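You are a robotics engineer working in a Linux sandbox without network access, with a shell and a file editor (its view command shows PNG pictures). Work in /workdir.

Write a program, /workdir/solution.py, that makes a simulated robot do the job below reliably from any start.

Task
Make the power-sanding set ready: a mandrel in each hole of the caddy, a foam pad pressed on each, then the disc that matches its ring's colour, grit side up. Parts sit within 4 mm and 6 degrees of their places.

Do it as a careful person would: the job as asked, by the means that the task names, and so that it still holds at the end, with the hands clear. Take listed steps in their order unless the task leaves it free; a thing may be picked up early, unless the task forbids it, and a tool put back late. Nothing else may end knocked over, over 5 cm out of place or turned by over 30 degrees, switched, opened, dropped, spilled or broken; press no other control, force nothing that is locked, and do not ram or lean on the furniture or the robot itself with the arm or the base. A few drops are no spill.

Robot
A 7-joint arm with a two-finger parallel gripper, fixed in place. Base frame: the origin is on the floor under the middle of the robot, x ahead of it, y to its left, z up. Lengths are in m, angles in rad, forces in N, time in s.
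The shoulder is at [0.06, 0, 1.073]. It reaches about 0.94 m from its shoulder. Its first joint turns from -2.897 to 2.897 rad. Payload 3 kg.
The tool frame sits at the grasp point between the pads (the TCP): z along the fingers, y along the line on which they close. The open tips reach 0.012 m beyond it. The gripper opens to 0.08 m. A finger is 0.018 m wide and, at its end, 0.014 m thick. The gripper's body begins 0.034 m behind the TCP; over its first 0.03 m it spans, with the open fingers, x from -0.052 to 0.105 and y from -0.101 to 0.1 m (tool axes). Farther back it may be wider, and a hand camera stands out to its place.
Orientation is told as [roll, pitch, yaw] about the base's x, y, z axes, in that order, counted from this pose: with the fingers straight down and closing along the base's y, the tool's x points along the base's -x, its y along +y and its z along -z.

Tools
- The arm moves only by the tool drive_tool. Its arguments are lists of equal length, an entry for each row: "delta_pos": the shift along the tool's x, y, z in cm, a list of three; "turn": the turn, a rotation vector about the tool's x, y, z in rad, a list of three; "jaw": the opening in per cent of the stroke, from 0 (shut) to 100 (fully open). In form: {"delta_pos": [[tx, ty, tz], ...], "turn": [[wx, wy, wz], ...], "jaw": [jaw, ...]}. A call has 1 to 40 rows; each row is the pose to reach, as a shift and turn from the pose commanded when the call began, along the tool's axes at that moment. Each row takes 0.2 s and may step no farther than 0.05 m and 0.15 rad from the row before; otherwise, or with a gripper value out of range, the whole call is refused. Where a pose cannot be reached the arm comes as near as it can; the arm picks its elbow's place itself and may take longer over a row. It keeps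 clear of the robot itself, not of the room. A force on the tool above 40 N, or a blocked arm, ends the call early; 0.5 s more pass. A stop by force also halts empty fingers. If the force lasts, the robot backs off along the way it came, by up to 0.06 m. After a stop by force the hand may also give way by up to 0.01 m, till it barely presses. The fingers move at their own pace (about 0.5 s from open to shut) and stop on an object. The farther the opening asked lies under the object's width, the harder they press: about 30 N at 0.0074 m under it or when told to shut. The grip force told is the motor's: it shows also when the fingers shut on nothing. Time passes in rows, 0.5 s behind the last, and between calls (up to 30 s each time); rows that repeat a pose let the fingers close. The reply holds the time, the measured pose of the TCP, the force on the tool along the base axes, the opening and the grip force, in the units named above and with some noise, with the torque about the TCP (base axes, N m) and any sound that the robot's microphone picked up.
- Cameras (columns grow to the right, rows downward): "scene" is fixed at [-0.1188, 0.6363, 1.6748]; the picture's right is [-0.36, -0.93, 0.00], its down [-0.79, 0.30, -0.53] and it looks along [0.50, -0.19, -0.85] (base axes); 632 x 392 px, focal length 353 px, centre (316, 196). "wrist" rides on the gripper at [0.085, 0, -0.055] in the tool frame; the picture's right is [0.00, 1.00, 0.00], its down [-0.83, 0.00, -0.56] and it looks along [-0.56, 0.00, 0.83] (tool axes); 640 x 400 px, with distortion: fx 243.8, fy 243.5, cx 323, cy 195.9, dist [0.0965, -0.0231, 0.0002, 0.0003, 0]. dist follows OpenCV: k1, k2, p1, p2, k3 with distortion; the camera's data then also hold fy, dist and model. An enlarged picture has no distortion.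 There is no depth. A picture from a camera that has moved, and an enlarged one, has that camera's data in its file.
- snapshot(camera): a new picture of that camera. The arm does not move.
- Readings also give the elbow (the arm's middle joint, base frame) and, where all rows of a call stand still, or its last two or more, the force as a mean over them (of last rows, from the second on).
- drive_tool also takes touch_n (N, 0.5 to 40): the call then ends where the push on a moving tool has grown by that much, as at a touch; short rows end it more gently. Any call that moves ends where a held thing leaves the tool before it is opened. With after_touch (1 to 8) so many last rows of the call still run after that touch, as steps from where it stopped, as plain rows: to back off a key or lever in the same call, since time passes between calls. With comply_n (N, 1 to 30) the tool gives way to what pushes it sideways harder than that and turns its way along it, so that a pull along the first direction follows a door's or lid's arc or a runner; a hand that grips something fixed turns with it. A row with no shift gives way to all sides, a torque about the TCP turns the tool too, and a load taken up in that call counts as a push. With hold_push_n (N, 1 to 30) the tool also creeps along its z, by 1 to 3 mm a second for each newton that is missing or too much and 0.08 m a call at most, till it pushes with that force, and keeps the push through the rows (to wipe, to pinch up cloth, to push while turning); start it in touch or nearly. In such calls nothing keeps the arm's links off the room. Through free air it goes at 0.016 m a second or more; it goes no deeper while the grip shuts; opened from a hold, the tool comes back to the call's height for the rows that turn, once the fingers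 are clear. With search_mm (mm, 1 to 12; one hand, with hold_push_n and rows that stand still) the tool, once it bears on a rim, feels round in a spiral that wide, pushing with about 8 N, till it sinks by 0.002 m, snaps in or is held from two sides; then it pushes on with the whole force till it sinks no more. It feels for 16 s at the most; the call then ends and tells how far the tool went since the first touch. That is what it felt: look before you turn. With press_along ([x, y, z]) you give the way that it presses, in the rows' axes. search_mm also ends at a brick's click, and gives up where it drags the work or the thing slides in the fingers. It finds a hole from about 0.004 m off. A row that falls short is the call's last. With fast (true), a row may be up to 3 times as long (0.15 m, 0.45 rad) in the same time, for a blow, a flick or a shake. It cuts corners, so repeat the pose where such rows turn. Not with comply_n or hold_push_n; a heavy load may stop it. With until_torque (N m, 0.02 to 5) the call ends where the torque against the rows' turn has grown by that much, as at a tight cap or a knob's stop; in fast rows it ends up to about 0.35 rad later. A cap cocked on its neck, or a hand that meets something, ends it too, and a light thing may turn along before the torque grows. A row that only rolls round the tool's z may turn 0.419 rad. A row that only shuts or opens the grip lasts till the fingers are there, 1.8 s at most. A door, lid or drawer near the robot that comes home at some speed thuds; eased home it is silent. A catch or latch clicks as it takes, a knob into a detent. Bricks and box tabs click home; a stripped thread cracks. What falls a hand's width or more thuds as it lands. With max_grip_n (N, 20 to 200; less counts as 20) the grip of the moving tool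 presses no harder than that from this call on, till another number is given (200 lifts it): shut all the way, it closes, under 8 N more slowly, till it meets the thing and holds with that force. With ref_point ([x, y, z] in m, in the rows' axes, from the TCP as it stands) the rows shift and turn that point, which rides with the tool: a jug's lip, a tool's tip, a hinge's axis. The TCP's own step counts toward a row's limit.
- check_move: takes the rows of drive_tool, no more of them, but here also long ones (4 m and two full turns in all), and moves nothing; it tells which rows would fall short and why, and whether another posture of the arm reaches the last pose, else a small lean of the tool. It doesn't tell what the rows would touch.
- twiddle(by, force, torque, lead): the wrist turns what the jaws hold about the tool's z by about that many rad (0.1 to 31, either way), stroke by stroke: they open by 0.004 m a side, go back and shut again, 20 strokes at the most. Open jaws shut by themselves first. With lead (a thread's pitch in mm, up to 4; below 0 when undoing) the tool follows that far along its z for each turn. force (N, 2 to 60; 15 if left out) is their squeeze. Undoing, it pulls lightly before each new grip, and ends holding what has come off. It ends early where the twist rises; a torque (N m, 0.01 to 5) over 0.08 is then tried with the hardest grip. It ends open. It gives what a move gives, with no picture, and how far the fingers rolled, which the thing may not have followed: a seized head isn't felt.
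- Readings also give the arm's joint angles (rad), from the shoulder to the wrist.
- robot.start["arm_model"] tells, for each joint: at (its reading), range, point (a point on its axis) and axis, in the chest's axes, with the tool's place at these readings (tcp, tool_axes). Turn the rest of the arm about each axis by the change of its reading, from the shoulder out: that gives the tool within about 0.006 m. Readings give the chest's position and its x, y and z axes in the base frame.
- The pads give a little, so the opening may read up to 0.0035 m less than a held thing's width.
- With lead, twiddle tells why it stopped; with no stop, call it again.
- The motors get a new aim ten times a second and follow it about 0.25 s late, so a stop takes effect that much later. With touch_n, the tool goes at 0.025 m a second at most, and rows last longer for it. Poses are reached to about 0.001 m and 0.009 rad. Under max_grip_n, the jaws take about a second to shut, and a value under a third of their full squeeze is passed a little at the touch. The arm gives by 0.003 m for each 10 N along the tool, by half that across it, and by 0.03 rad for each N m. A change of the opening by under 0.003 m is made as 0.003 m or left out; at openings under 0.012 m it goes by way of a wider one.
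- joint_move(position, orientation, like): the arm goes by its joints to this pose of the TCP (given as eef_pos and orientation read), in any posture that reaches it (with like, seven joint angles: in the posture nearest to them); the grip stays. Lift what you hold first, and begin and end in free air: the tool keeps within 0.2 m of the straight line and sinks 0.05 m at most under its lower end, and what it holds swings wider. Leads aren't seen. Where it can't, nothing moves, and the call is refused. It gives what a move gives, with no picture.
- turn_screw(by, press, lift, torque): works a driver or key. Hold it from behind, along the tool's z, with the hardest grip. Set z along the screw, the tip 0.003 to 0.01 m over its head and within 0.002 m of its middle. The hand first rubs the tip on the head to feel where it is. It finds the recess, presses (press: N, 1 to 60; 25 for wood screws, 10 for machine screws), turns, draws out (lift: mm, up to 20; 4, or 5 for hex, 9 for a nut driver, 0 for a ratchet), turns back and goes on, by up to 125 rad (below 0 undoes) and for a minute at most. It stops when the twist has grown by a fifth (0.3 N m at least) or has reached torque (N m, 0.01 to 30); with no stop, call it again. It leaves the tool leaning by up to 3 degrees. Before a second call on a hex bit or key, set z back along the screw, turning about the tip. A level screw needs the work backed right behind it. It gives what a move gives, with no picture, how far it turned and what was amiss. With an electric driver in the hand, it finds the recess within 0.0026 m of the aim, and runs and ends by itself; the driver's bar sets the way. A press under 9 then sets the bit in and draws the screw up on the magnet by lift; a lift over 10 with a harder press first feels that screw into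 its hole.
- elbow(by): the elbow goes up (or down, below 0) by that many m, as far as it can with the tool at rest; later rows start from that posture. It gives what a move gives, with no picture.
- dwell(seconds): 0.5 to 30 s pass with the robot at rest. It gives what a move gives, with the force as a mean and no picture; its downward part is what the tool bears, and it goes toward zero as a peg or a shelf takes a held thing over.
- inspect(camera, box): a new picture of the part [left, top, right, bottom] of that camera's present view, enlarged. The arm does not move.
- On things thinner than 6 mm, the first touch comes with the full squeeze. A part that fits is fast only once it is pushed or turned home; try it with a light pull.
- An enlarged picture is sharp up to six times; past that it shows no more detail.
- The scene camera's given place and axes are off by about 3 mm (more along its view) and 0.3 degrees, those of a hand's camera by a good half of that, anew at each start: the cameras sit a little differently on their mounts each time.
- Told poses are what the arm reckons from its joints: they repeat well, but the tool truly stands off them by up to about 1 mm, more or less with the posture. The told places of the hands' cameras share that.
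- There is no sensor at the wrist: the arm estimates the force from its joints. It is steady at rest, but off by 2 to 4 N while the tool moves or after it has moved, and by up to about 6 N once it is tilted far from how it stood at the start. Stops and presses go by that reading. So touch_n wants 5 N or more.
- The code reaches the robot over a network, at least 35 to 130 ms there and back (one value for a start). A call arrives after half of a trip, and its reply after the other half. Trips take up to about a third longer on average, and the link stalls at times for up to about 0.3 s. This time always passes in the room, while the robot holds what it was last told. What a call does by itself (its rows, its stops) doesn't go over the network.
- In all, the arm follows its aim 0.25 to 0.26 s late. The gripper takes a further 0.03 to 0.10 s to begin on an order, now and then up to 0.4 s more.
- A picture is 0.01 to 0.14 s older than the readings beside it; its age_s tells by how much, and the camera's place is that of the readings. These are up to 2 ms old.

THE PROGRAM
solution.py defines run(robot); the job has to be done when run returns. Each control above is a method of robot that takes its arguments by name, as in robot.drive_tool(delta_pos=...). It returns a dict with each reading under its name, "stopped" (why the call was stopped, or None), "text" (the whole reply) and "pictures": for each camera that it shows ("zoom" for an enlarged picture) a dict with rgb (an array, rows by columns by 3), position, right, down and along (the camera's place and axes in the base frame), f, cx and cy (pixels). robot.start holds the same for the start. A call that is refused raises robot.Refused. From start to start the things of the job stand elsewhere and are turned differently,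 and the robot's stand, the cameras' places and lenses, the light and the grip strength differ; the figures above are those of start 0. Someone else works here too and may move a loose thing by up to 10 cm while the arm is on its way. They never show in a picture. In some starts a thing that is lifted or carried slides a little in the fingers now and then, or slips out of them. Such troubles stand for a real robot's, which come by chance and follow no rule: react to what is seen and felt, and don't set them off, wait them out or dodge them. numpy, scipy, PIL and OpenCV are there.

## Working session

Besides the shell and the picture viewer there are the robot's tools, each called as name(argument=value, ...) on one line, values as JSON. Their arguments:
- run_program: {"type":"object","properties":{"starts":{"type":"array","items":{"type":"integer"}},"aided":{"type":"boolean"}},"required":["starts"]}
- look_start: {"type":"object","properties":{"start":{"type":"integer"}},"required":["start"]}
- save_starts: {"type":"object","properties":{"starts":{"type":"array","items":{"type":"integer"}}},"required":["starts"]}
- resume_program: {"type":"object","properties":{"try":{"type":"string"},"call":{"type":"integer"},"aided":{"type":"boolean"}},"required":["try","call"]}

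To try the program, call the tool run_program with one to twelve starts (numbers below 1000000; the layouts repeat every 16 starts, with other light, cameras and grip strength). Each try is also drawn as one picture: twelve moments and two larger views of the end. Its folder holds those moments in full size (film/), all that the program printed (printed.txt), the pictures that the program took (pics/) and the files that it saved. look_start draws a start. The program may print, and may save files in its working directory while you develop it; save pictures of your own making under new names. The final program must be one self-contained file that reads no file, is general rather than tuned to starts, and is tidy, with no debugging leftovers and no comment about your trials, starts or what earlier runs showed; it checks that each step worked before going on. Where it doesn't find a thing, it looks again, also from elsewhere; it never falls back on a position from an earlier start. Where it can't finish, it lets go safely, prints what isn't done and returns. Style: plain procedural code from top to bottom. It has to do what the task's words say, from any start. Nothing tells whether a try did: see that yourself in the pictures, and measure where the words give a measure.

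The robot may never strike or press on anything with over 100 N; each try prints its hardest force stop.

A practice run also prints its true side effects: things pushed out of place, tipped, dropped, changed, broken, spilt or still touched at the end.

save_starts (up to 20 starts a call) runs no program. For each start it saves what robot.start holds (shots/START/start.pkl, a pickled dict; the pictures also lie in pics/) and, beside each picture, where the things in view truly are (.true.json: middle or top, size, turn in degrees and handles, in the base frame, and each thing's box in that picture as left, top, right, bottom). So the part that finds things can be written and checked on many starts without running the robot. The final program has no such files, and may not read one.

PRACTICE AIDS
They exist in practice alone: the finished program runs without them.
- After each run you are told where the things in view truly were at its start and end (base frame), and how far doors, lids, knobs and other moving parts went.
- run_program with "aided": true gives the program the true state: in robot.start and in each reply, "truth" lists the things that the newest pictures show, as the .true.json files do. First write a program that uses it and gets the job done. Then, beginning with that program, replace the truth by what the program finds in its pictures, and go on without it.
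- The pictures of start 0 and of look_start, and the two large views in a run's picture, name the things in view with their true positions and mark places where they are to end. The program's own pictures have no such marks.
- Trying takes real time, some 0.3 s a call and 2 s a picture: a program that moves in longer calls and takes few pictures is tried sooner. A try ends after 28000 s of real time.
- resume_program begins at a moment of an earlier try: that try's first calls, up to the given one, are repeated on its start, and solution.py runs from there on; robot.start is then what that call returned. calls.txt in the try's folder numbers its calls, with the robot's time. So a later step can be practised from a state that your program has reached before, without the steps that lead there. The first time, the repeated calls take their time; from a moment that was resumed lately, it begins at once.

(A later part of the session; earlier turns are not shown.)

```bash
cd /workdir && cat build.sh && wc -l src/*.py && cat src/a_head.py src/b_see.py
```

```text
#!/bin/sh
# ./build.sh dev -> with logging appendix;  ./build.sh -> final program
cd /workdir
if [ "$1" = dev ]; then cat src/[a-y]_*.py src/z_dev.py $2 > solution.py; else cat src/[a-y]_*.py > solution.py; fi
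python3 -m py_compile solution.py && rm -rf __pycache__ && wc -l solution.py
   55 src/a_head.py
  296 src/b_see.py
  157 src/c_find.py
  214 src/d_move.py
  401 src/e_job.py
   75 src/z_dev.py
 1198 total
"""Makes the power-sanding set ready: six mandrels, then six foam pads, then six discs.

Every part is found in the pictures, measured by fitting its rims to the edges in a close look,
measured again in the hand, and checked once more where it was put.
"""
from types import SimpleNamespace as Record

import cv2
import numpy as np
from scipy.optimize import linear_sum_assignment
from scipy.spatial.transform import Rotation

UP = np.array([0.0, 0.0, 1.0])

# The parts, in the order in which they go on: the radius and the depth under the top face of each circular edge.
PROFILE = {
    "mandrel": [(0.025, 0.0), (0.025, 0.0012), (0.025, 0.009), (0.008, 0.015), (0.007, 0.023), (0.003, 0.023), (0.003, 0.047)],
    "pad": [(0.025, 0.0), (0.025, 0.011), (0.025, 0.012)],
    "disc": [(0.026, 0.0), (0.026, 0.0038), (0.026, 0.005)],
}
KINDS = list(PROFILE)
THICKNESS = {"mandrel": 0.009, "pad": 0.012, "disc": 0.005}
RISE = {"mandrel": 0.023, "pad": 0.012, "disc": 0.005}
SHANK = 0.024
HUES = {"red": 3, "yellow": 46, "green": 135, "blue": 215, "purple": 275}
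COLOURS = [*HUES, "white"]
KIND_OF = {"black": "mandrel", "orange": "pad", **{colour: "disc" for colour in COLOURS}}
REST_HEIGHT = {"mandrel": 0.047, "pad": 0.012, "disc": 0.02}

# The caddy, about the middle of its six holes, and the things around it.
HOLES = np.array([[x, y, 0.0] for y in (0.046, -0.046) for x in (-0.08, 0.0, 0.08)])
RING_RADIUS = 0.034
CADDY_HALF = (0.125, 0.103)
CADDY_HEIGHT = 0.036
TRAY_HEIGHT = 0.009
RACK_HEIGHT = 0.033
CARD_WIDTH, CARD_HEIGHT, CARD_LEAN = 0.42, 0.275, 0.14
WOOD_HUE, MAT_HUE = 34, 130
CELL = 0.003

# The robot.
SHOULDER = np.array([0.06, 0.0, 1.073])
DOWN = np.diag([-1.0, 1.0, -1.0])
REACH = (0.28, 0.716)
WRIST_MIDDLE, WRIST_RANGE = 0.87, 2.5
STROKE = 0.08
FINGER_END, FINGER_HALF = 0.012, 0.009

# How the parts are handled: jaw openings, leans of the hand, and the push that makes a part fast.
OPEN, RELEASE = 0.068, 0.058
GRIP = {"mandrel": 0.024, "pad": 0.034, "disc": 0.044}
LEANS = np.radians([0, -10, 10, -18, 18, -26, 26, -33, 33, -39, 39, -45, 45, -52])
PRESS = 22


# ---------------------------------------------------------------- geometry

def unit(v):
    return v / np.linalg.norm(v, axis=-1, keepdims=True)


def turn(rotvec):
    return Rotation.from_rotvec(rotvec).as_matrix()


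def heading(angle):
    return np.array([np.cos(angle), np.sin(angle), 0.0])


def azimuth(point):
    """The direction in which a point lies from the shoulder."""
    return np.arctan2(point[1] - SHOULDER[1], point[0] - SHOULDER[0])


def angle_between(a, b):
    return float(np.arccos(np.clip(a @ b, -1, 1)))


def swing(axis):
    """The rotation vector of the shortest turn that takes the vertical to this axis."""
    side = np.cross(UP, axis)
    size = np.linalg.norm(side)
    return angle_between(UP, axis) * (side / size if size > 1e-9 else heading(0))


def spokes(axis, count):
    """Unit vectors evenly around an axis."""
    angles = (np.arange(count) + 0.5) * 2 * np.pi / count
    return np.stack([np.cos(angles), np.sin(angles), 0 * angles], 1) @ turn(swing(axis)).T


AROUND = spokes(UP, 72)


def box_corners(low, high):
    return np.array([[x, y, z] for x in (low[0], high[0]) for y in (low[1], high[1]) for z in (low[2], high[2])])


def part_at(kind, middle, axis):
    """A part, given by the middle of its wide end and by its axis, which points out of its top face."""
    return Record(kind=kind, top=middle + THICKNESS[kind] / 2 * axis, axis=axis)


def middle_of(part):
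    return part.top - THICKNESS[part.kind] / 2 * part.axis


def part_points(part):
    """Points on the edges of a part."""
    return np.vstack([part.top - depth * part.axis + radius * spokes(part.axis, 16) for radius, depth in PROFILE[part.kind]])


# ---------------------------------------------------------------- pictures

def camera_axes(picture):
    return np.array([picture["right"], picture["down"], picture["along"]], float)


def make_view(picture, gain=1.0, mount=np.zeros(6)):
    """A picture with its colours balanced and its camera's place corrected."""
    axes = camera_axes(picture)
    rgb = cv2.GaussianBlur(picture["rgb"].astype(np.float32), (0, 0), 0.9) * np.float32(gain) / 255
    mix = np.float32([[1 / 3, 1 / 3, 1 / 3], [1.3, -1.3, 0], [0.6, 0.6, -1.2]])
    return Record(eye=np.array(picture["position"]) + mount[:3] @ axes, axes=turn(mount[3:]) @ axes,
                  focal=np.array([picture["f"], picture.get("fy", picture["f"])]),
                  centre=np.array([picture["cx"], picture["cy"]]) - 0.5,
                  dist=picture.get("dist", np.zeros(5)), rgb=rgb, tones=rgb @ mix.T,
                  clear=np.ones(rgb.shape[:2], np.uint8))


def project(view, points):
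    """Pixel positions of points; those behind the camera land far outside the picture."""
    local = (points - view.eye) @ view.axes.T
    flat = local[..., :2] / np.maximum(local[..., 2:], 0.005)
    r2 = np.minimum((flat ** 2).sum(-1, keepdims=True), 3.0)
    k1, k2, _, _, k3 = view.dist
    return view.centre + view.focal * flat * (1 + r2 * (k1 + r2 * (k2 + r2 * k3)))


def sample(image, pixels):
    """The image's values at a 2-d array of pixel positions, zero outside it."""
    return cv2.remap(image, np.float32(pixels), None, cv2.INTER_LINEAR)


def is_clear(view, pixels):
    height, width = view.clear.shape
    inside = ((pixels > 2) & (pixels < [width - 3, height - 3])).all(-1)
    return inside & (sample(view.clear, pixels.reshape(-1, *pixels.shape[-2:])).reshape(inside.shape) > 0)


def hide(view, points):
    """Marks the outline of these points as showing nothing of interest."""
    pixels = np.clip(project(view, points), -5000, 5000)
    cv2.fillConvexPoly(view.clear, cv2.convexHull(np.int32(pixels.round())), 0)


def level_grid(centre, half, step):
    """A square of points on the level plane through centre, indexed by [y, x]."""
    span = np.arange(-half, half + step / 2, step)
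    x, y = np.meshgrid(span, span)
    return np.stack([x, y, 0 * x], -1) + centre


def from_above(view, grid):
    """The picture laid on a level grid: its colours and where it shows anything."""
    pixels = project(view, grid)
    return sample(view.rgb, pixels), is_clear(view, pixels)


def at_height(view, point, height):
    """Where the line of sight to a point meets a level plane."""
    return view.eye + (point - view.eye) * (height - view.eye[2]) / (point[2] - view.eye[2])


def disk(radius):
    return cv2.getStructuringElement(cv2.MORPH_ELLIPSE, (2 * int(radius) + 1,) * 2)


def tidy(mask, operation, radius):
    return cv2.morphologyEx(np.uint8(mask), operation, disk(radius)) > 0


def hue_gap(hue, other):
    return np.abs((hue - other + 180) % 360 - 180)


def median_colour(view, points):
    """Hue, saturation and value that the picture shows at these points."""
    pixels = project(view, points)[None]
    rgb = np.median(sample(view.rgb, pixels)[0], axis=0)
    return cv2.cvtColor(np.float32([[rgb]]), cv2.COLOR_RGB2HSV)[0, 0]


# ---------------------------------------------------------------- fitting models to edges

def nearest_edges(view, pixels, normals, reach):
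    """For each pixel, the distance along its normal to the best edge within reach, and its contrast."""
    steps = np.arange(-int(reach) - 3, int(reach) + 4)
    across = normals[:, ::-1] * [1, -1]
    lines = pixels[:, None] + steps[None, :, None] * normals[:, None]
    profile = sum(sample(view.tones, lines + side * across[:, None]) for side in (-1.5, 0, 1.5)) / 3
    slope = np.linalg.norm(profile[:, 2:] - profile[:, :-2], axis=2)
    before, here, after = slope[:, :-2], slope[:, 1:-1], slope[:, 2:]
    contrast = here / (profile[:, 2:-2, 0] + 0.08) * ((here >= before) & (here > after))
    contrast *= is_clear(view, lines[:, 2:-2])
    steps = steps[2:-2]
    best = np.argmax(contrast / (contrast + 0.2) * np.exp(-0.7 * (steps / reach) ** 2), axis=1)
    rows = np.arange(len(best))
    bend = np.minimum(before - 2 * here + after, -1e-9)[rows, best]
    return steps[best] + np.clip(0.5 * (before - after)[rows, best] / bend, -1, 1), contrast[rows, best]


def fit_edges(views, model, start, spread, reaches):
    """Moves a model's parameters until its edges lie on those of the pictures.

    model(parameters, view) gives points on its edges, their directions and their weights (0 if hidden).
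    spread is how far each parameter is expected from start; reaches are the search widths in metres.
    Returns the parameters and the share of the edges that was found.
    """
    values, spread = np.array(start, float), np.array(spread, float)
    share = 0.0
    for reach in reaches:
        slopes, gaps, trust, scales, found, total = [], [], [], [], 0.0, 0.0
        for view in views:
            points, directions, weights = model(values, view)
            pixels = project(view, points)
            use = (weights > 0) & is_clear(view, pixels[None])[0]
            if use.sum() < 8:
                continue
            pixels = pixels[use]
            normals = unit(project(view, (points + 1e-4 * directions)[use]) - pixels)[:, ::-1] * [1, -1]
            size = view.focal[0] / max(np.median((points[use] - view.eye) @ view.axes[2]), 0.02)
            width = max(reach * size, 2.0)
            gap, contrast = nearest_edges(view, pixels, normals, width)
            shifted = [project(view, model(values + step, view)[0][use]) for step in np.diag(spread * 1e-3)]
            slopes.append(np.stack([((s - pixels) * normals).sum(1) * 1e3 for s in shifted], 1))
            sure = np.clip((contrast - 0.02) / 0.04, 0, 1)
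            gaps.append(gap)
            trust.append(weights[use] * sure)
            scales.append(np.full(len(gap), 0.2 + width / 5))
            found += (weights[use] * sure * np.clip(2 - np.abs(gap) / max(0.8, 0.0002 * size), 0, 1)).sum()
            total += weights[use].sum()
        if not slopes:
            return values, 0.0
        slopes, gaps, trust, scales = map(np.concatenate, (slopes, gaps, trust, scales))
        share = found / max(total, 30)
        step = np.zeros(len(values))
        for looseness in (3, 1.5, 1, 1):
            weights = trust / (1 + ((gaps - slopes @ step) / (scales * looseness)) ** 2) ** 2 / (2 * scales) ** 2
            step = np.linalg.solve(slopes.T @ (weights[:, None] * slopes) + np.eye(len(values)),
                                   slopes.T @ (weights * gaps) - (values - start) / spread)
        values = values + step * spread
    return values, share


def part_edges(kind, eye):
    """An upright part's circular edges about its middle, as seen from eye: its outline counts most."""
    profile = np.array([(0.0, 0.0), *PROFILE[kind], (0.0, PROFILE[kind][-1][1])]) - [0, THICKNESS[kind] / 2]
    radius, depth = profile[1:-1].T[..., None]
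    points = radius[..., None] * AROUND - depth[..., None] * UP
    sight = eye - points
    outward, upward = (sight * AROUND).sum(2), sight[..., 2]
    out, down = np.diff(profile, axis=0).T[..., None]
    facing = np.int32(down[:-1] * outward + out[:-1] * upward > 0) + (down[1:] * outward + out[1:] * upward > 0)
    weights = np.choose(facing, [0.0, 1.0, 0.3]) * radius / radius[0]
    crossing = points + sight * ((depth - THICKNESS[kind] / 2) / np.maximum(upward, 1e-6))[..., None]
    weights[(radius < radius[0]) & (np.linalg.norm(crossing[..., :2], axis=2) < radius[0] + 0.001)] = 0
    return points.reshape(-1, 3), np.tile(np.cross(UP, AROUND), (len(points), 1)), weights.ravel()


def fit_part(views, part, reach=0.006, spread=(0.01, 0.01, 0.01, 0.1, 0.1), across=heading(0), width=None):
    """Fits a part's pose to the pictures.

    spread is how far it may be shifted along, and tilted about, its own axes, of which y lies along across.
    width is what a soft part is squeezed to, roughly along across.
    """
    ahead = unit(np.cross(across, part.axis) + 1e-6)
    frame = np.column_stack([ahead, np.cross(part.axis, ahead), part.axis])

    def pose(values):
        return middle_of(part) + frame @ values[:3], frame @ turn([*values[3:5], 0])

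    def model(values, view):
        middle, shape = pose(values)
        if width:
            line = heading(np.pi / 2 + values[6])
            shape = shape @ (np.eye(3) + np.outer(line, line) * (values[5] / PROFILE[part.kind][0][0] / 2 - 1))
        points, directions, weights = part_edges(part.kind, np.linalg.solve(shape, view.eye - middle))
        return middle + points @ shape.T, directions @ shape.T, weights

    start, spread = ([0] * 5 + [width, 0], [*spread, 0.0001, 0.1]) if width else ([0] * 5, spread)
    values, share = fit_edges(views, model, start, spread, [*np.geomspace(reach, 0.0005, 6), 0.0004, 0.0004])
    middle, axes = pose(values)
    return Record(**vars(part_at(part.kind, middle, axes[:, 2])), share=share, values=values, model=model)


def hole_places(pose):
    """The holes of a caddy whose pose is x, y, z and yaw."""
    return HOLES @ turn(pose[3] * UP).T + pose[:3]


def ring_edges(middles):
    points = np.vstack([middle + RING_RADIUS * AROUND for middle in middles])
    return points, np.tile(np.cross(UP, AROUND), (len(middles), 1)), np.ones(len(points))


def fit_caddy(views, pose, reach=0.012, height_spread=0.02):
    return fit_edges(views, lambda values, view: ring_edges(hole_places(values)), pose,
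                     [0.02, 0.02, height_spread, 0.1], np.geomspace(reach, 0.0006, 8))


def fit_mount(views, pose):
    """Finds the caddy's pose together with how the hand's camera sits on its mount."""
    def model(values, view):
        points, directions, weights = ring_edges(hole_places(values))
        local = ((points - view.eye) @ view.axes.T - values[4:7]) @ turn(values[7:]).T
        return view.eye + local @ view.axes, directions, weights

    values, share = fit_edges(views, model, [*pose, *np.zeros(6)], [0.02] * 3 + [0.1] + [0.002] * 3 + [0.003] * 3,
                              np.geomspace(0.008, 0.0005, 9))
    return values[:4], values[4:], share


def search_caddy(view, centre, half, heights):
    """Looks for the pattern of six rings on level planes. Returns the best pose and its share of edges."""
    step = 0.003
    offsets = level_grid(np.zeros(3), RING_RADIUS + 3 * step, step)
    ring = np.exp(-0.5 * ((np.linalg.norm(offsets, axis=2) - RING_RADIUS) / (0.7 * step)) ** 2)
    double = 2 * np.arctan2(offsets[..., 1], offsets[..., 0])
    yaws = np.radians(np.arange(0, 180, 2))
    patterns = np.array([hole_places(np.array([0, 0, 0, yaw])) for yaw in yaws])
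    guesses = []
    for height in heights:
        grid = level_grid(np.array([*centre[:2], height]), half, step)
        tones = sample(view.tones, project(view, grid))
        gx, gy = cv2.Sobel(tones, -1, 1, 0) / 8, cv2.Sobel(tones, -1, 0, 1) / 8
        power = (gx ** 2 + gy ** 2).sum(2) + (0.04 * (tones[..., 0] + 0.1)) ** 2
        response = (cv2.filter2D((gx ** 2 - gy ** 2).sum(2) / power, -1, ring * np.cos(double))
                    + cv2.filter2D(2 * (gx * gy).sum(2) / power, -1, ring * np.sin(double))) / np.float32(ring.sum())
        near = cv2.dilate(response, disk(1))
        peaks = np.flatnonzero(response == cv2.dilate(response, disk(8)))
        peaks = grid.reshape(-1, 3)[peaks[np.argsort(-response.flat[peaks])[:8]]]
        middles = (peaks[:, None, None] - patterns[None]).reshape(-1, 3)
        turns = np.broadcast_to(np.arange(len(yaws))[None, :, None], (len(peaks), len(yaws), 6)).ravel()
        scores = sample(near, (middles[:, None] + patterns[turns] - grid[0, 0])[..., :2] / step).mean(1)
        best = np.argmax(scores)
        guesses.append((scores[best], [*middles[best], yaws[turns[best]]]))
    fits = [fit_caddy([view], pose, 0.008) for _, pose in sorted(guesses, reverse=True)[:3]]
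    return max(fits, key=lambda fit: fit[1])
```

```bash
cd /workdir && cat src/c_find.py
```

```text
# ---------------------------------------------------------------- finding things

def block(centre, yaw=0.0, half=(0.0, 0.0), radius=0.0, slope=0.0):
    """Something that stands on the table: a rounded rectangle about centre, which lies in its top."""
    return Record(centre=np.array(centre), yaw=yaw, half=np.array(half), radius=radius, slope=slope)


def block_around(cells, grid):
    """The smallest rectangular block that holds these cells of a grid."""
    centre, size, angle = cv2.minAreaRect(np.float32(grid[cells][:, :2]))
    return block([*centre, grid[0, 0, 2]], np.radians(angle), np.array(size) / 2)


def gaps_to(thing, points):
    """How far each point stays clear of a block."""
    local = (points - thing.centre) @ turn(thing.yaw * UP)
    x, y = np.abs(local[..., 0]) - thing.half[0], np.abs(local[..., 1]) - thing.half[1]
    beside = np.hypot(np.maximum(x, 0), np.maximum(y, 0)) + np.minimum(np.maximum(x, y), 0) - thing.radius
    return np.maximum(beside, (local[..., 2] - thing.slope * local[..., 1]) / np.hypot(1, thing.slope))


def blobs(mask, least):
    """The connected pieces of a mask that have at least so many cells."""
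    count, labels, stats, _ = cv2.connectedComponentsWithStats(np.uint8(mask))
    return [labels == label for label in range(1, count) if stats[label, cv2.CC_STAT_AREA] >= least]


def colour_masks(job, view, grid):
    """Sorts the cells of a level grid by the colour that the view shows there, judged against the table's."""
    rgb, seen = from_above(view, grid)
    hue, saturation, value = cv2.split(cv2.cvtColor(rgb, cv2.COLOR_RGB2HSV))
    around = level_grid(np.array([*view.eye[:2], job.table]), 0.5, 0.01)
    rgb, usable = from_above(view, around)
    hsv = cv2.cvtColor(rgb, cv2.COLOR_RGB2HSV)[usable & (gaps_to(caddy_block(job), around) > 0.02)]
    wooden = hsv[(hue_gap(hsv[:, 0], WOOD_HUE) < 12) & (hsv[:, 1] > 0.2) & (hsv[:, 1] < 0.5) & (hsv[:, 2] > 0.2)]
    wood = np.median(wooden, axis=0) if len(wooden) > 20 else (WOOD_HUE, 0.4, 0.5)
    light = value / wood[2]
    masks = {name: (hue_gap(hue, middle) < 18) & (saturation > 0.3) & (light > 0.5) for name, middle in HUES.items()}
    masks["yellow"] &= (hue > wood[0] + 7) & (saturation > 0.5)
    masks["white"] = (saturation < 0.14) & (light > 1.15)
    masks["pale"] = (saturation < 0.16) & (light > 0.9)
    masks["black"] = (saturation < 0.18) & (light < 0.42)
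    masks["dim"] = (saturation < 0.1) & (light < 0.6)
    masks["orange"] = (hue_gap(hue, wood[0]) < 7) & (saturation > wood[1] + 0.1) & (light > 0.6)
    masks["wood"] = (hue_gap(hue, wood[0]) < 12) & (saturation > 0.2) & (light > 0.8)
    masks["mat"] = (hue_gap(hue, MAT_HUE) < 70) & (saturation > 0.03) & (saturation < 0.3) & (np.abs(light - 0.65) < 0.3)
    return {name: mask & seen for name, mask in masks.items()}


def caddy_block(job):
    return block(job.caddy[:3], job.caddy[3], CADDY_HALF)


def read_rings(views, pose):
    """The colours of the caddy's rings, and the white balance that the white one gives."""
    circles = hole_places(pose)[:, None] + 0.6 * RING_RADIUS * spokes(UP, 24)
    rgb = np.median([sample(view.rgb, project(view, circles)) for view in views], axis=(0, 2))
    white = rgb[np.argmax(rgb.min(1))]
    gain = white.mean() / white
    hue, saturation, _ = cv2.cvtColor(np.float32([rgb * gain]), cv2.COLOR_RGB2HSV)[0].T
    costs = [hue_gap(hue, middle) + 90 * (saturation < 0.15) for middle in HUES.values()] + [200 * saturation]
    _, order = linear_sum_assignment(np.transpose(costs))
    return [COLOURS[index] for index in order], gain


def vote(job, views, height, colour, rivals):
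    """A level grid round the caddy, and the cells that more views show in this colour than in a rival one."""
    grid = level_grid(np.array([*job.caddy[:2], job.table + height]), 0.7, CELL)
    masks = [colour_masks(job, view, grid) for view in views]
    return grid, sum(np.int32(mask[colour]) - sum(mask[rival] for rival in rivals) for mask in masks) > 0


def find_card(job, views):
    """The instruction card, found by its lower edge, as a sloping block; None if it doesn't show."""
    grid, paper = vote(job, views, 0.0, "pale", ["wood"])
    paper = np.float32(tidy(paper, cv2.MORPH_CLOSE, 2))
    offsets = level_grid(np.zeros(3), 80 * CELL, CELL)
    ahead = azimuth(job.caddy)
    best = (0.5, None, None)
    for yaw in ahead + np.radians(np.arange(-75, 75, 1.5)):
        along, back = np.abs(offsets @ heading(yaw - np.pi / 2)), offsets @ heading(yaw)
        inside = (along < CARD_WIDTH / 2) & (back >= 0) & (back < 0.01)
        outside = (along < CARD_WIDTH / 2 + 0.02) & (np.abs(back) < 0.01) & ~inside
        scores = cv2.filter2D(paper, -1, inside / inside.sum() - 1.5 * outside / outside.sum())
        if scores.max() > best[0]:
            best = (scores.max(), yaw, grid.reshape(-1, 3)[np.argmax(scores)])
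    _, yaw, foot = best
    if foot is None:
        return None
    middle = foot + (CARD_LEAN * heading(yaw) + CARD_HEIGHT * UP) / 2
    return block(middle, yaw - np.pi / 2, [CARD_WIDTH / 2 + 0.005, CARD_LEAN / 2], 0.0, CARD_HEIGHT / CARD_LEAN)


def card_corners(card):
    corners = box_corners([*-card.half, 0], [*card.half, 0])
    corners[:, 2] = card.slope * corners[:, 1]
    return corners @ turn(card.yaw * UP).T + card.centre


def find_trays(job, views):
    """Blocks for the trays and for the wooden racks in them."""
    grid, mat = vote(job, views, TRAY_HEIGHT, "mat", ["wood"])
    mat = tidy(tidy(mat, cv2.MORPH_OPEN, 2), cv2.MORPH_CLOSE, 0.035 / CELL)
    trays = [block_around(cells, grid) for cells in blobs(mat, 0.015 / CELL ** 2)]
    trays = [tray for tray in trays if tray.half.max() < 0.22]
    grid, wood = vote(job, views, RACK_HEIGHT, "wood", ["mat"])
    racks = []
    for tray in trays:
        inside = gaps_to(tray, grid - UP) < -0.008
        bars = [block_around(cells, grid) for cells in blobs(tidy(wood & inside, cv2.MORPH_OPEN, 3), 0.0012 / CELL ** 2)]
        racks += [bar for bar in bars if bar.half.min() < 0.021 and bar.half.max() > 1.5 * bar.half.min()]
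        tray.half += 0.005
    return trays + racks


def other_postures(kind):
    """The ways in which a loose part may rest: its axis and the height of its middle over the table."""
    tilts = [(68, 12, 0.028), (35, 6, 0.04)] if kind == "mandrel" else [(20, 5, 0.014), (50, 6, 0.025)]
    return [(UP, REST_HEIGHT[kind])] + [(turn(np.radians(tilt) * side) @ UP, height)
                                        for tilt, count, height in tilts for side in spokes(UP, count)]


def measure_part(job, views, part):
    """Fits a part from where it is believed to be, and in its other postures if that fits badly."""
    best = fit_part(views, part)
    if best.share < 0.85:
        for axis, height in other_postures(part.kind):
            fit = fit_part(views, part_at(part.kind, at_height(views[0], middle_of(part), job.table + height), axis))
            if fit.share > best.share + 0.04:
                best = fit
    return best


def spot_parts(job, view, centre, half):
    """The parts that a view shows within a square about centre."""
    step = 0.002
    grid = level_grid(np.array([*centre[:2], job.table + 0.025]), half, step)
    masks = colour_masks(job, view, grid)
    parts = []
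    for colour, kind in [*KIND_OF.items(), ("dim", "mandrel")]:
        mask = tidy(masks[colour], cv2.MORPH_CLOSE, 1)
        depth = cv2.GaussianBlur(cv2.distanceTransform(np.uint8(mask), cv2.DIST_L2, 5) * step, (0, 0), 1.5)
        peaks = (depth == cv2.dilate(depth, disk(10))) & (depth > (0.008 if kind == "mandrel" else 0.011)) & (depth < 0.04)
        for point in grid[peaks]:
            on_caddy = at_height(view, point, job.caddy[2])
            if kind == "disc" and np.linalg.norm(on_caddy - hole_places(job.caddy)[job.rings.index(colour)]) < RING_RADIUS:
                continue
            if any(np.linalg.norm(at_height(view, middle_of(other), point[2]) - point) < 0.025 for other in parts):
                continue
            part = measure_part(job, [view], part_at(kind, at_height(view, point, job.table + REST_HEIGHT[kind]), UP))
            part.colour = colour
            if (part.share > 0.6 and -0.01 < middle_of(part)[2] - job.table < 0.11
                    and all(np.linalg.norm(middle_of(part) - middle_of(other)) > 0.02 for other in parts)):
                parts.append(part)
    return parts
```

```bash
cd /workdir && cat src/d_move.py src/z_dev.py
```

```text
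# ---------------------------------------------------------------- the hand and the room it needs

def hand_boxes(opening):
    """Boxes round the hand in the tool's frame, each with the spacing of its sample points: fingers first."""
    boxes = []
    for side in (-1, 1):
        inner = side * opening / 2
        boxes += [([-FINGER_HALF, inner, -0.008], [FINGER_HALF, inner + side * 0.014, FINGER_END], 0.007),
                  ([-0.012, inner, -0.034], [0.012, inner + side * 0.028, -0.008], 0.01)]
    return boxes + [([-0.054, -0.105, -0.11], [0.035, 0.105, -0.032], 0.02),
                    ([0.035, -0.028, -0.11], [0.11, 0.028, -0.031], 0.02),
                    ([-0.075, -0.1, -0.26], [0.075, 0.1, -0.11], 0.05)]


def hand_points(opening):
    points = []
    for low, high, spacing in hand_boxes(opening):
        lines = [np.linspace(a, b, int(np.ceil(abs(b - a) / spacing)) + 1) for a, b in zip(low, high)]
        cloud = np.stack(np.meshgrid(*lines), -1).reshape(-1, 3)
        points.append(cloud[(np.isclose(cloud, low) | np.isclose(cloud, high)).any(1)])
    return np.vstack(points)


def part_block(part):
    points = part_points(part.kind, part.top, part.axis)
    centre = (points.min(0) + points.max(0)) / 2
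    return block([*centre[:2], points[:, 2].max()], radius=np.linalg.norm((points - centre)[:, :2], axis=1).max())


def obstacles(job, spare=()):
    """All that stands on the table, as blocks, but for the parts to spare."""
    parts = job.loose + [part for stack in job.stacks for part in stack]
    blocks = [block([0, 0, job.table], half=[2, 2]), caddy_block(job), *job.trays]
    blocks += [part_block(part) for part in parts if not any(part is other for other in spare)]
    if job.card:
        blocks.append(block(job.card.centre + 0.015 * UP, job.card.yaw, job.card.half, 0.005, job.card.slope))
    return blocks


def clearances(blocks, points, positions, axes):
    """The gap between points on the hand and each block, for each pose of the hand: [block, pose]."""
    cloud = np.einsum("pij,nj->pni", axes, points) + positions[:, None]
    near = [thing for thing in blocks if gaps_to(thing, positions).min() < 0.3]
    return np.array([gaps_to(thing, cloud).min(1) for thing in near] + [np.ones(len(positions))])


def stretch_of(position, axes):
    """How far the wrist is from the shoulder with the tool at this pose."""
    wrist = position - 0.207 * axes[:, 2] - SHOULDER
    return np.hypot(wrist @ axes[:, 2], np.linalg.norm(np.cross(wrist, axes[:, 2])) - 0.088)


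def coordinates(position, axes):
    """A pose as its position, its tilt and its yaw, which is counted within the wrist's range."""
    tilt = swing(-axes[:, 2])
    level = turn(-tilt) @ axes @ DOWN
    middle = azimuth(position) + WRIST_MIDDLE
    yaw = middle + (np.arctan2(level[1, 0], level[0, 0]) - middle + np.pi) % (2 * np.pi) - np.pi
    return np.array([*position, *tilt, yaw])


def pose_at(values):
    return values[:3], turn(values[3:6]) @ turn(values[6] * UP) @ DOWN


def rotation_between(axes, other):
    return Rotation.from_matrix(axes.T @ other).as_rotvec()


def leaning(point, lean):
    """A grip: an upright thing with its top at this point of the tool's frame, the hand leaning against it."""
    return Record(top=np.array(point, float), axis=np.array([-np.sin(lean), 0.0, -np.cos(lean)]))


def best_pose(job, grip, top, axis, opening, blocks, prefer=None):
    """The hand's best pose that brings a grip onto top and axis, of all turns about that axis; None if none is."""
    upright = turn(-swing(DOWN @ grip.axis)) @ DOWN
    prefer = coordinates(job.position, job.axes)[6] - azimuth(job.position) if prefer is None else prefer
    options = []
    for spin in np.radians(np.arange(0, 360, 7.5)):
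        axes = turn(swing(axis)) @ turn(spin * UP) @ upright
        position = top - axes @ grip.top
        yaw = coordinates(position, axes)[6] - azimuth(position)
        stretch = stretch_of(position, axes)
        failed = any(np.linalg.norm(position - other.position) < 0.03
                     and np.linalg.norm(rotation_between(axes, other.axes)) < 0.3 for other in job.out_of_reach)
        if REACH[0] < stretch < REACH[1] and abs(yaw - WRIST_MIDDLE) < WRIST_RANGE and axes[2, 2] < -0.4 and not failed:
            cost = (np.exp((stretch - REACH[1]) / 0.005) + 0.08 * abs(yaw - prefer)
                    + 0.02 * (yaw - WRIST_MIDDLE) ** 2 + 8 * axes[2, 1] ** 2)
            options.append(Record(position=position, axes=axes, cost=cost))
    if not options:
        return None
    gaps = clearances(blocks, hand_points(opening), np.array([option.position for option in options]),
                      np.array([option.axes for option in options]))
    for option, crowding, gap in zip(options, 2 * np.exp(-np.maximum(gaps, -0.03) / 0.003).sum(0), gaps.min(0)):
        option.cost, option.gap = option.cost + crowding, gap
    best = min(options, key=lambda option: option.cost)
    return best if best.gap > -0.003 else None


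# ---------------------------------------------------------------- moving

def note(job, reply):
    job.reading = reply
    job.position = np.array(reply["eef_pos"], float)
    job.axes = Rotation.from_euler("xyz", reply["orientation"]).as_matrix() @ DOWN


def rows_to(job, poses):
    return dict(delta_pos=[(100 * (position - job.position) @ job.axes).tolist() for position, _ in poses],
                turn=[rotation_between(job.axes, axes).tolist() for _, axes in poses],
                jaw=[100 * job.jaw / STROKE] * len(poses))


def drive(job, poses, **options):
    """Runs the tool through these poses. Returns whether it went all the way."""
    for first in range(0, len(poses), 20):
        batch = poses[first:first + 20]
        note(job, job.robot.drive_tool(**rows_to(job, batch), **options))
        if job.reading["stopped"] or np.linalg.norm(job.position - batch[-1][0]) > 0.015:
            return False
    return True


def path_through(stations, step):
    """Poses that lead through stations, which are given as coordinates."""
    poses = []
    for start, end in zip(stations, stations[1:]):
        change = np.abs(end - start)
        count = int(np.ceil(max(np.linalg.norm(change[:3]) / step, (np.linalg.norm(change[3:6]) + change[6]) / 0.115)))
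        poses += [pose_at(values) for values in np.linspace(start, end, count + 1)[1:]]
    return poses + [pose_at(stations[-1])]


def move(job, position, axes=None, step=0.04, **options):
    """Goes straight to a pose."""
    goal = coordinates(position, job.axes if axes is None else axes)
    return drive(job, path_through([coordinates(job.position, job.axes), goal], step), **options)


def stay(job, rows=3, **options):
    """Keeps the pose that is commanded, for the jaws to move or for a steady reading of the force."""
    drive(job, [(job.position, job.axes)] * rows, **options)
    return np.array(job.reading.get("mean force", job.reading["force"]))


def set_jaw(job, opening):
    job.jaw = opening
    stay(job, 4)


def travel(job, position, axes):
    """Goes to a pose by the lowest way that is clear of everything. Returns whether the hand got there."""
    points = hand_points(job.jaw)
    if job.held:
        points = np.vstack([points, part_points(job.held.kind, job.held.top, job.held.axis, 8)])
    blocks = obstacles(job) + [block([0, 0, job.table + 0.075], half=[2, 2])]
    ends = [coordinates(job.position, job.axes), coordinates(position, axes)]
    for height, radius in [(height, radius) for height in (0.1, 0.12, 0.15, 0.19, 0.25, 0.33) for radius in (1, 0.7, 0.55)]:
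        raised = [np.array([*end[:2], max(end[2], job.table + height), *end[3:]]) for end in ends]
        drawn_in = [end.copy() for end in raised]
        for end in drawn_in:
            end[:2] += (SHOULDER[:2] - end[:2]) * max(0, 1 - radius / np.linalg.norm(end[:2] - SHOULDER[:2]))
        way = path_through([raised[0], *drawn_in, raised[1]], 0.025)
        gaps = clearances(blocks, points, np.array([pose[0] for pose in way]), np.array([pose[1] for pose in way]))
        if gaps.min() > 0.012 and max(stretch_of(*pose) for pose in way) < REACH[1]:
            break
    return drive(job, path_through([ends[0], raised[0], *drawn_in, raised[1], ends[1]], 0.04))


def can_reach(job, position, axes):
    return "would fall short" not in job.robot.check_move(**rows_to(job, [(position, axes)]))


# ---------------------------------------------------------------- looking

def hand_camera(job):
    """The hand's camera as it stands now, without a picture."""
    return Record(**{**vars(job.camera), "eye": job.position + job.axes @ job.camera.eye, "axes": job.camera.axes @ job.axes.T})


def look(job, point=None, size=0.048):
    """A picture from the hand's camera, enlarged round a point if one is given, with the fingers masked."""
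    if point is None:
        reply = job.robot.snapshot(camera="wrist")
    else:
        camera = hand_camera(job)
        limit = np.array(camera.clear.shape[::-1])
        pixels = project(camera, point + size * spokes(unit(camera.eye - point), 12))
        low = np.clip(pixels.min(0), 0, limit - 60)
        reply = job.robot.inspect(camera="wrist", box=np.int32([*low, *np.clip(pixels.max(0), low + 60, limit)]).tolist())
    picture = reply["pictures"]["wrist" if point is None else "zoom"]
    job.axes = Rotation.from_matrix(camera_axes(picture).T @ job.camera.axes).as_matrix()
    job.position = picture["position"] - job.axes @ job.camera.eye
    view = make_view(picture, job.gain, job.mount)
    for low, high, _ in hand_boxes(job.reading["gripper_width"])[:4]:
        hide(view, box_corners(low, high) @ job.axes.T + job.position)
    if job.card and point is None:
        hide(view, card_corners(job.card))
    return view


def look_from(job, point, distance, lean=0.0, prefer=None):
    """Brings the hand's camera over a point, with the point well clear of the fingers in its picture."""
    ray = np.array([-np.sin(0.42), 0.0, np.cos(0.42)])
    for more in (0.0, 0.05, 0.1, 0.16):
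        for change in (0.0, -0.3, 0.3, -0.6):
            grip = leaning(job.camera.eye + (distance + more) * ray, lean + change)
            pose = best_pose(job, grip, point, UP, job.jaw, obstacles(job), prefer)
            if pose and pose.gap > 0.015:
                return travel(job, pose.position, pose.axes)
    return False


# ---- development log (not part of the final program)
import json as _json, time as _time, traceback as _tb
_T = []; _LOG = []; _J = [None]; _N = [0]
def _log(*a): _LOG.append('[%d] ' % _N[0] + ' '.join(str(x) for x in a))
def _f(v, k=1e3): return np.round(np.array(v) * k, 1).tolist()
def _tilt(a): return round(np.degrees(angle_between(a, UP)), 1)
_TR = {'mandrel': 'sanding mandrel', 'pad': 'foam pad', 'disc': 'abrasive disc'}
def _true(kind, top, axis):
    mid = top - axis * (0.0235 if kind == 'mandrel' else PROFILE[kind][1][1] / 2)
    T = [t for t in _T if t['name'] == _TR[kind]]
    if not T: return ''
    t = min(T, key=lambda t: np.linalg.norm(mid - t['centre']))
    if np.linalg.norm(mid - t['centre']) > 0.03: return ''
    return 'ERR %s truetilt %s' % (_f(mid - t['centre']), t['tilt'])
class _Robot:
    def __init__(s, r): s._r = r; s.start = r.start; s.Refused = r.Refused
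    def __getattr__(s, name):
        def call(**k):
            _N[0] += 1
            r = getattr(s._r, name)(**k)
            if name == 'check_move':
                if 'would fall short' in r: _log('  check_move', r['text'][:200])
                return r
            if r.get('truth'): _T[:] = r['truth']
            extra = {q: r[q] for q in r if 'sound' in q or 'hear' in q}
            if r.get('stopped') or extra: _log('  STOP', name, (r['stopped'] or '')[:110], extra, r.get('eef_pos'), r.get('gripper_width'))
            return r
        return call
def _wrap(name, show):
    f = globals()[name]
    def g(*a, **k):
        r = f(*a, **k); m = show(r, *a, **k)
        if m: _log(name, m)
        return r
    globals()[name] = g
_last = [None]
_fp = fit_part
def fit_part(*a, **k):
    r = _fp(*a, **k); _last[0] = r; return r
_wrap('note', lambda r, job, reply: _J.__setitem__(0, job))
_wrap('study_table', lambda r, job: r and 'caddy %s %s card %s trays %d loose %s' % (_f(job.caddy), ''.join(c[0] for c in job.rings), bool(job.card), len(job.trays), [sum(p.kind == k for p in job.loose) for k in KINDS]))
_wrap('plan_grasp', lambda r, job, p: '%s %s at %s tilt %s -> ' % (p.kind, p.colour, _f(p.top), _tilt(p.axis)) + ('None' if r is None else 'lean %.0f yaw %.0f gap %.1f stretch %.3f cost %.2f' % (np.degrees(np.arcsin(-r.grip.axis[0])), np.degrees(coordinates(r.position, r.axes)[6] - azimuth(r.position)), r.gap * 1e3, stretch_of(r.position, r.axes), r.cost)))
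_wrap('measure_part', lambda r, *a: _last.__setitem__(0, r))
_wrap('remeasure', lambda r, job, p, v: '  %d views share %.2f tilt %s %s' % (len(v), _last[0].share, _tilt(p.axis), _true(p.kind, p.top, p.axis)))
_wrap('grasp_holds', lambda r, *a: None if r else '  no')
_wrap('reach_for', lambda r, job, p: '  %s share %.2f q %s' % (r is not None, _last[0].share, _f(job.reading['joint angles'], 1)))
_wrap('measure_held', lambda r, job: '  %s share %.2f top %s axis %s w %.1f f %.0f %s' % (r, _last[0].share, _f(job.held.top), _f(job.held.axis[:2], 57.3), job.reading['gripper_width'] * 1e3, job.reading['gripper_force'], _true(job.held.kind, job.position + job.axes @ job.held.top, job.axes @ job.held.axis)))
_wrap('measure_seat', lambda r, job, h: '  hole %d %s' % (h, None if r is None else _f(r - seat_of(job, h))))
_wrap('lower_mandrel', lambda r, job, p, a: '  %s off %s' % (r, _f(job.position - p)))
_wrap('check_seated', lambda r, job, h, p: '  %s share %.2f off %s tilt %s %s' % (r, _last[0].share, _f(p.top - hole_places(job.caddy)[h]), _tilt(p.axis), _true(p.kind, p.top, p.axis)))
_wrap('press', lambda r, job, h: '  %s' % r)
_wrap('travel', lambda r, job, p, a: None if r else 'FAILED to %s at %s q %s' % (_f(p), _f(job.position), _f(job.reading['joint angles'], 1)))
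_wrap('survey', lambda r, job, s: 'loose %s' % [sum(p.kind == k for p in job.loose) for k in KINDS])
_wrap('stay', lambda r, job, rows=3, **k: k and '  %s F %s z %.4f' % (list(k), _f(r, 1), job.position[2]))
import pickle as _pk, copy as _cp
_DUMP = []
_lk = look
def look(job, *a, **k):
    v = _lk(job, *a, **k)
    _DUMP.append(_cp.deepcopy(dict(call=_N[0], who=_tb.extract_stack()[-2].name, truth=list(_T), reading={q: job.reading[q] for q in ('gripper_width', 'gripper_force')},
                      job={q: x for q, x in vars(job).items() if q not in ('robot', 'reading', 'camera')})))
    return v
_run = run
def run(robot):
    t0 = _time.process_time()
    try:
        _run(_Robot(robot))
    except Exception:
        _log(_tb.format_exc()); print(_tb.format_exc()[-600:])
    finally:
        _log('end: clock', _J[0].reading['clock'], 'cpu %.0f' % (_time.process_time() - t0))
        _pk.dump(_DUMP, open('dump.pkl', 'wb'))
        open('log.txt', 'w').write('\n'.join(_LOG) + '\n')
```

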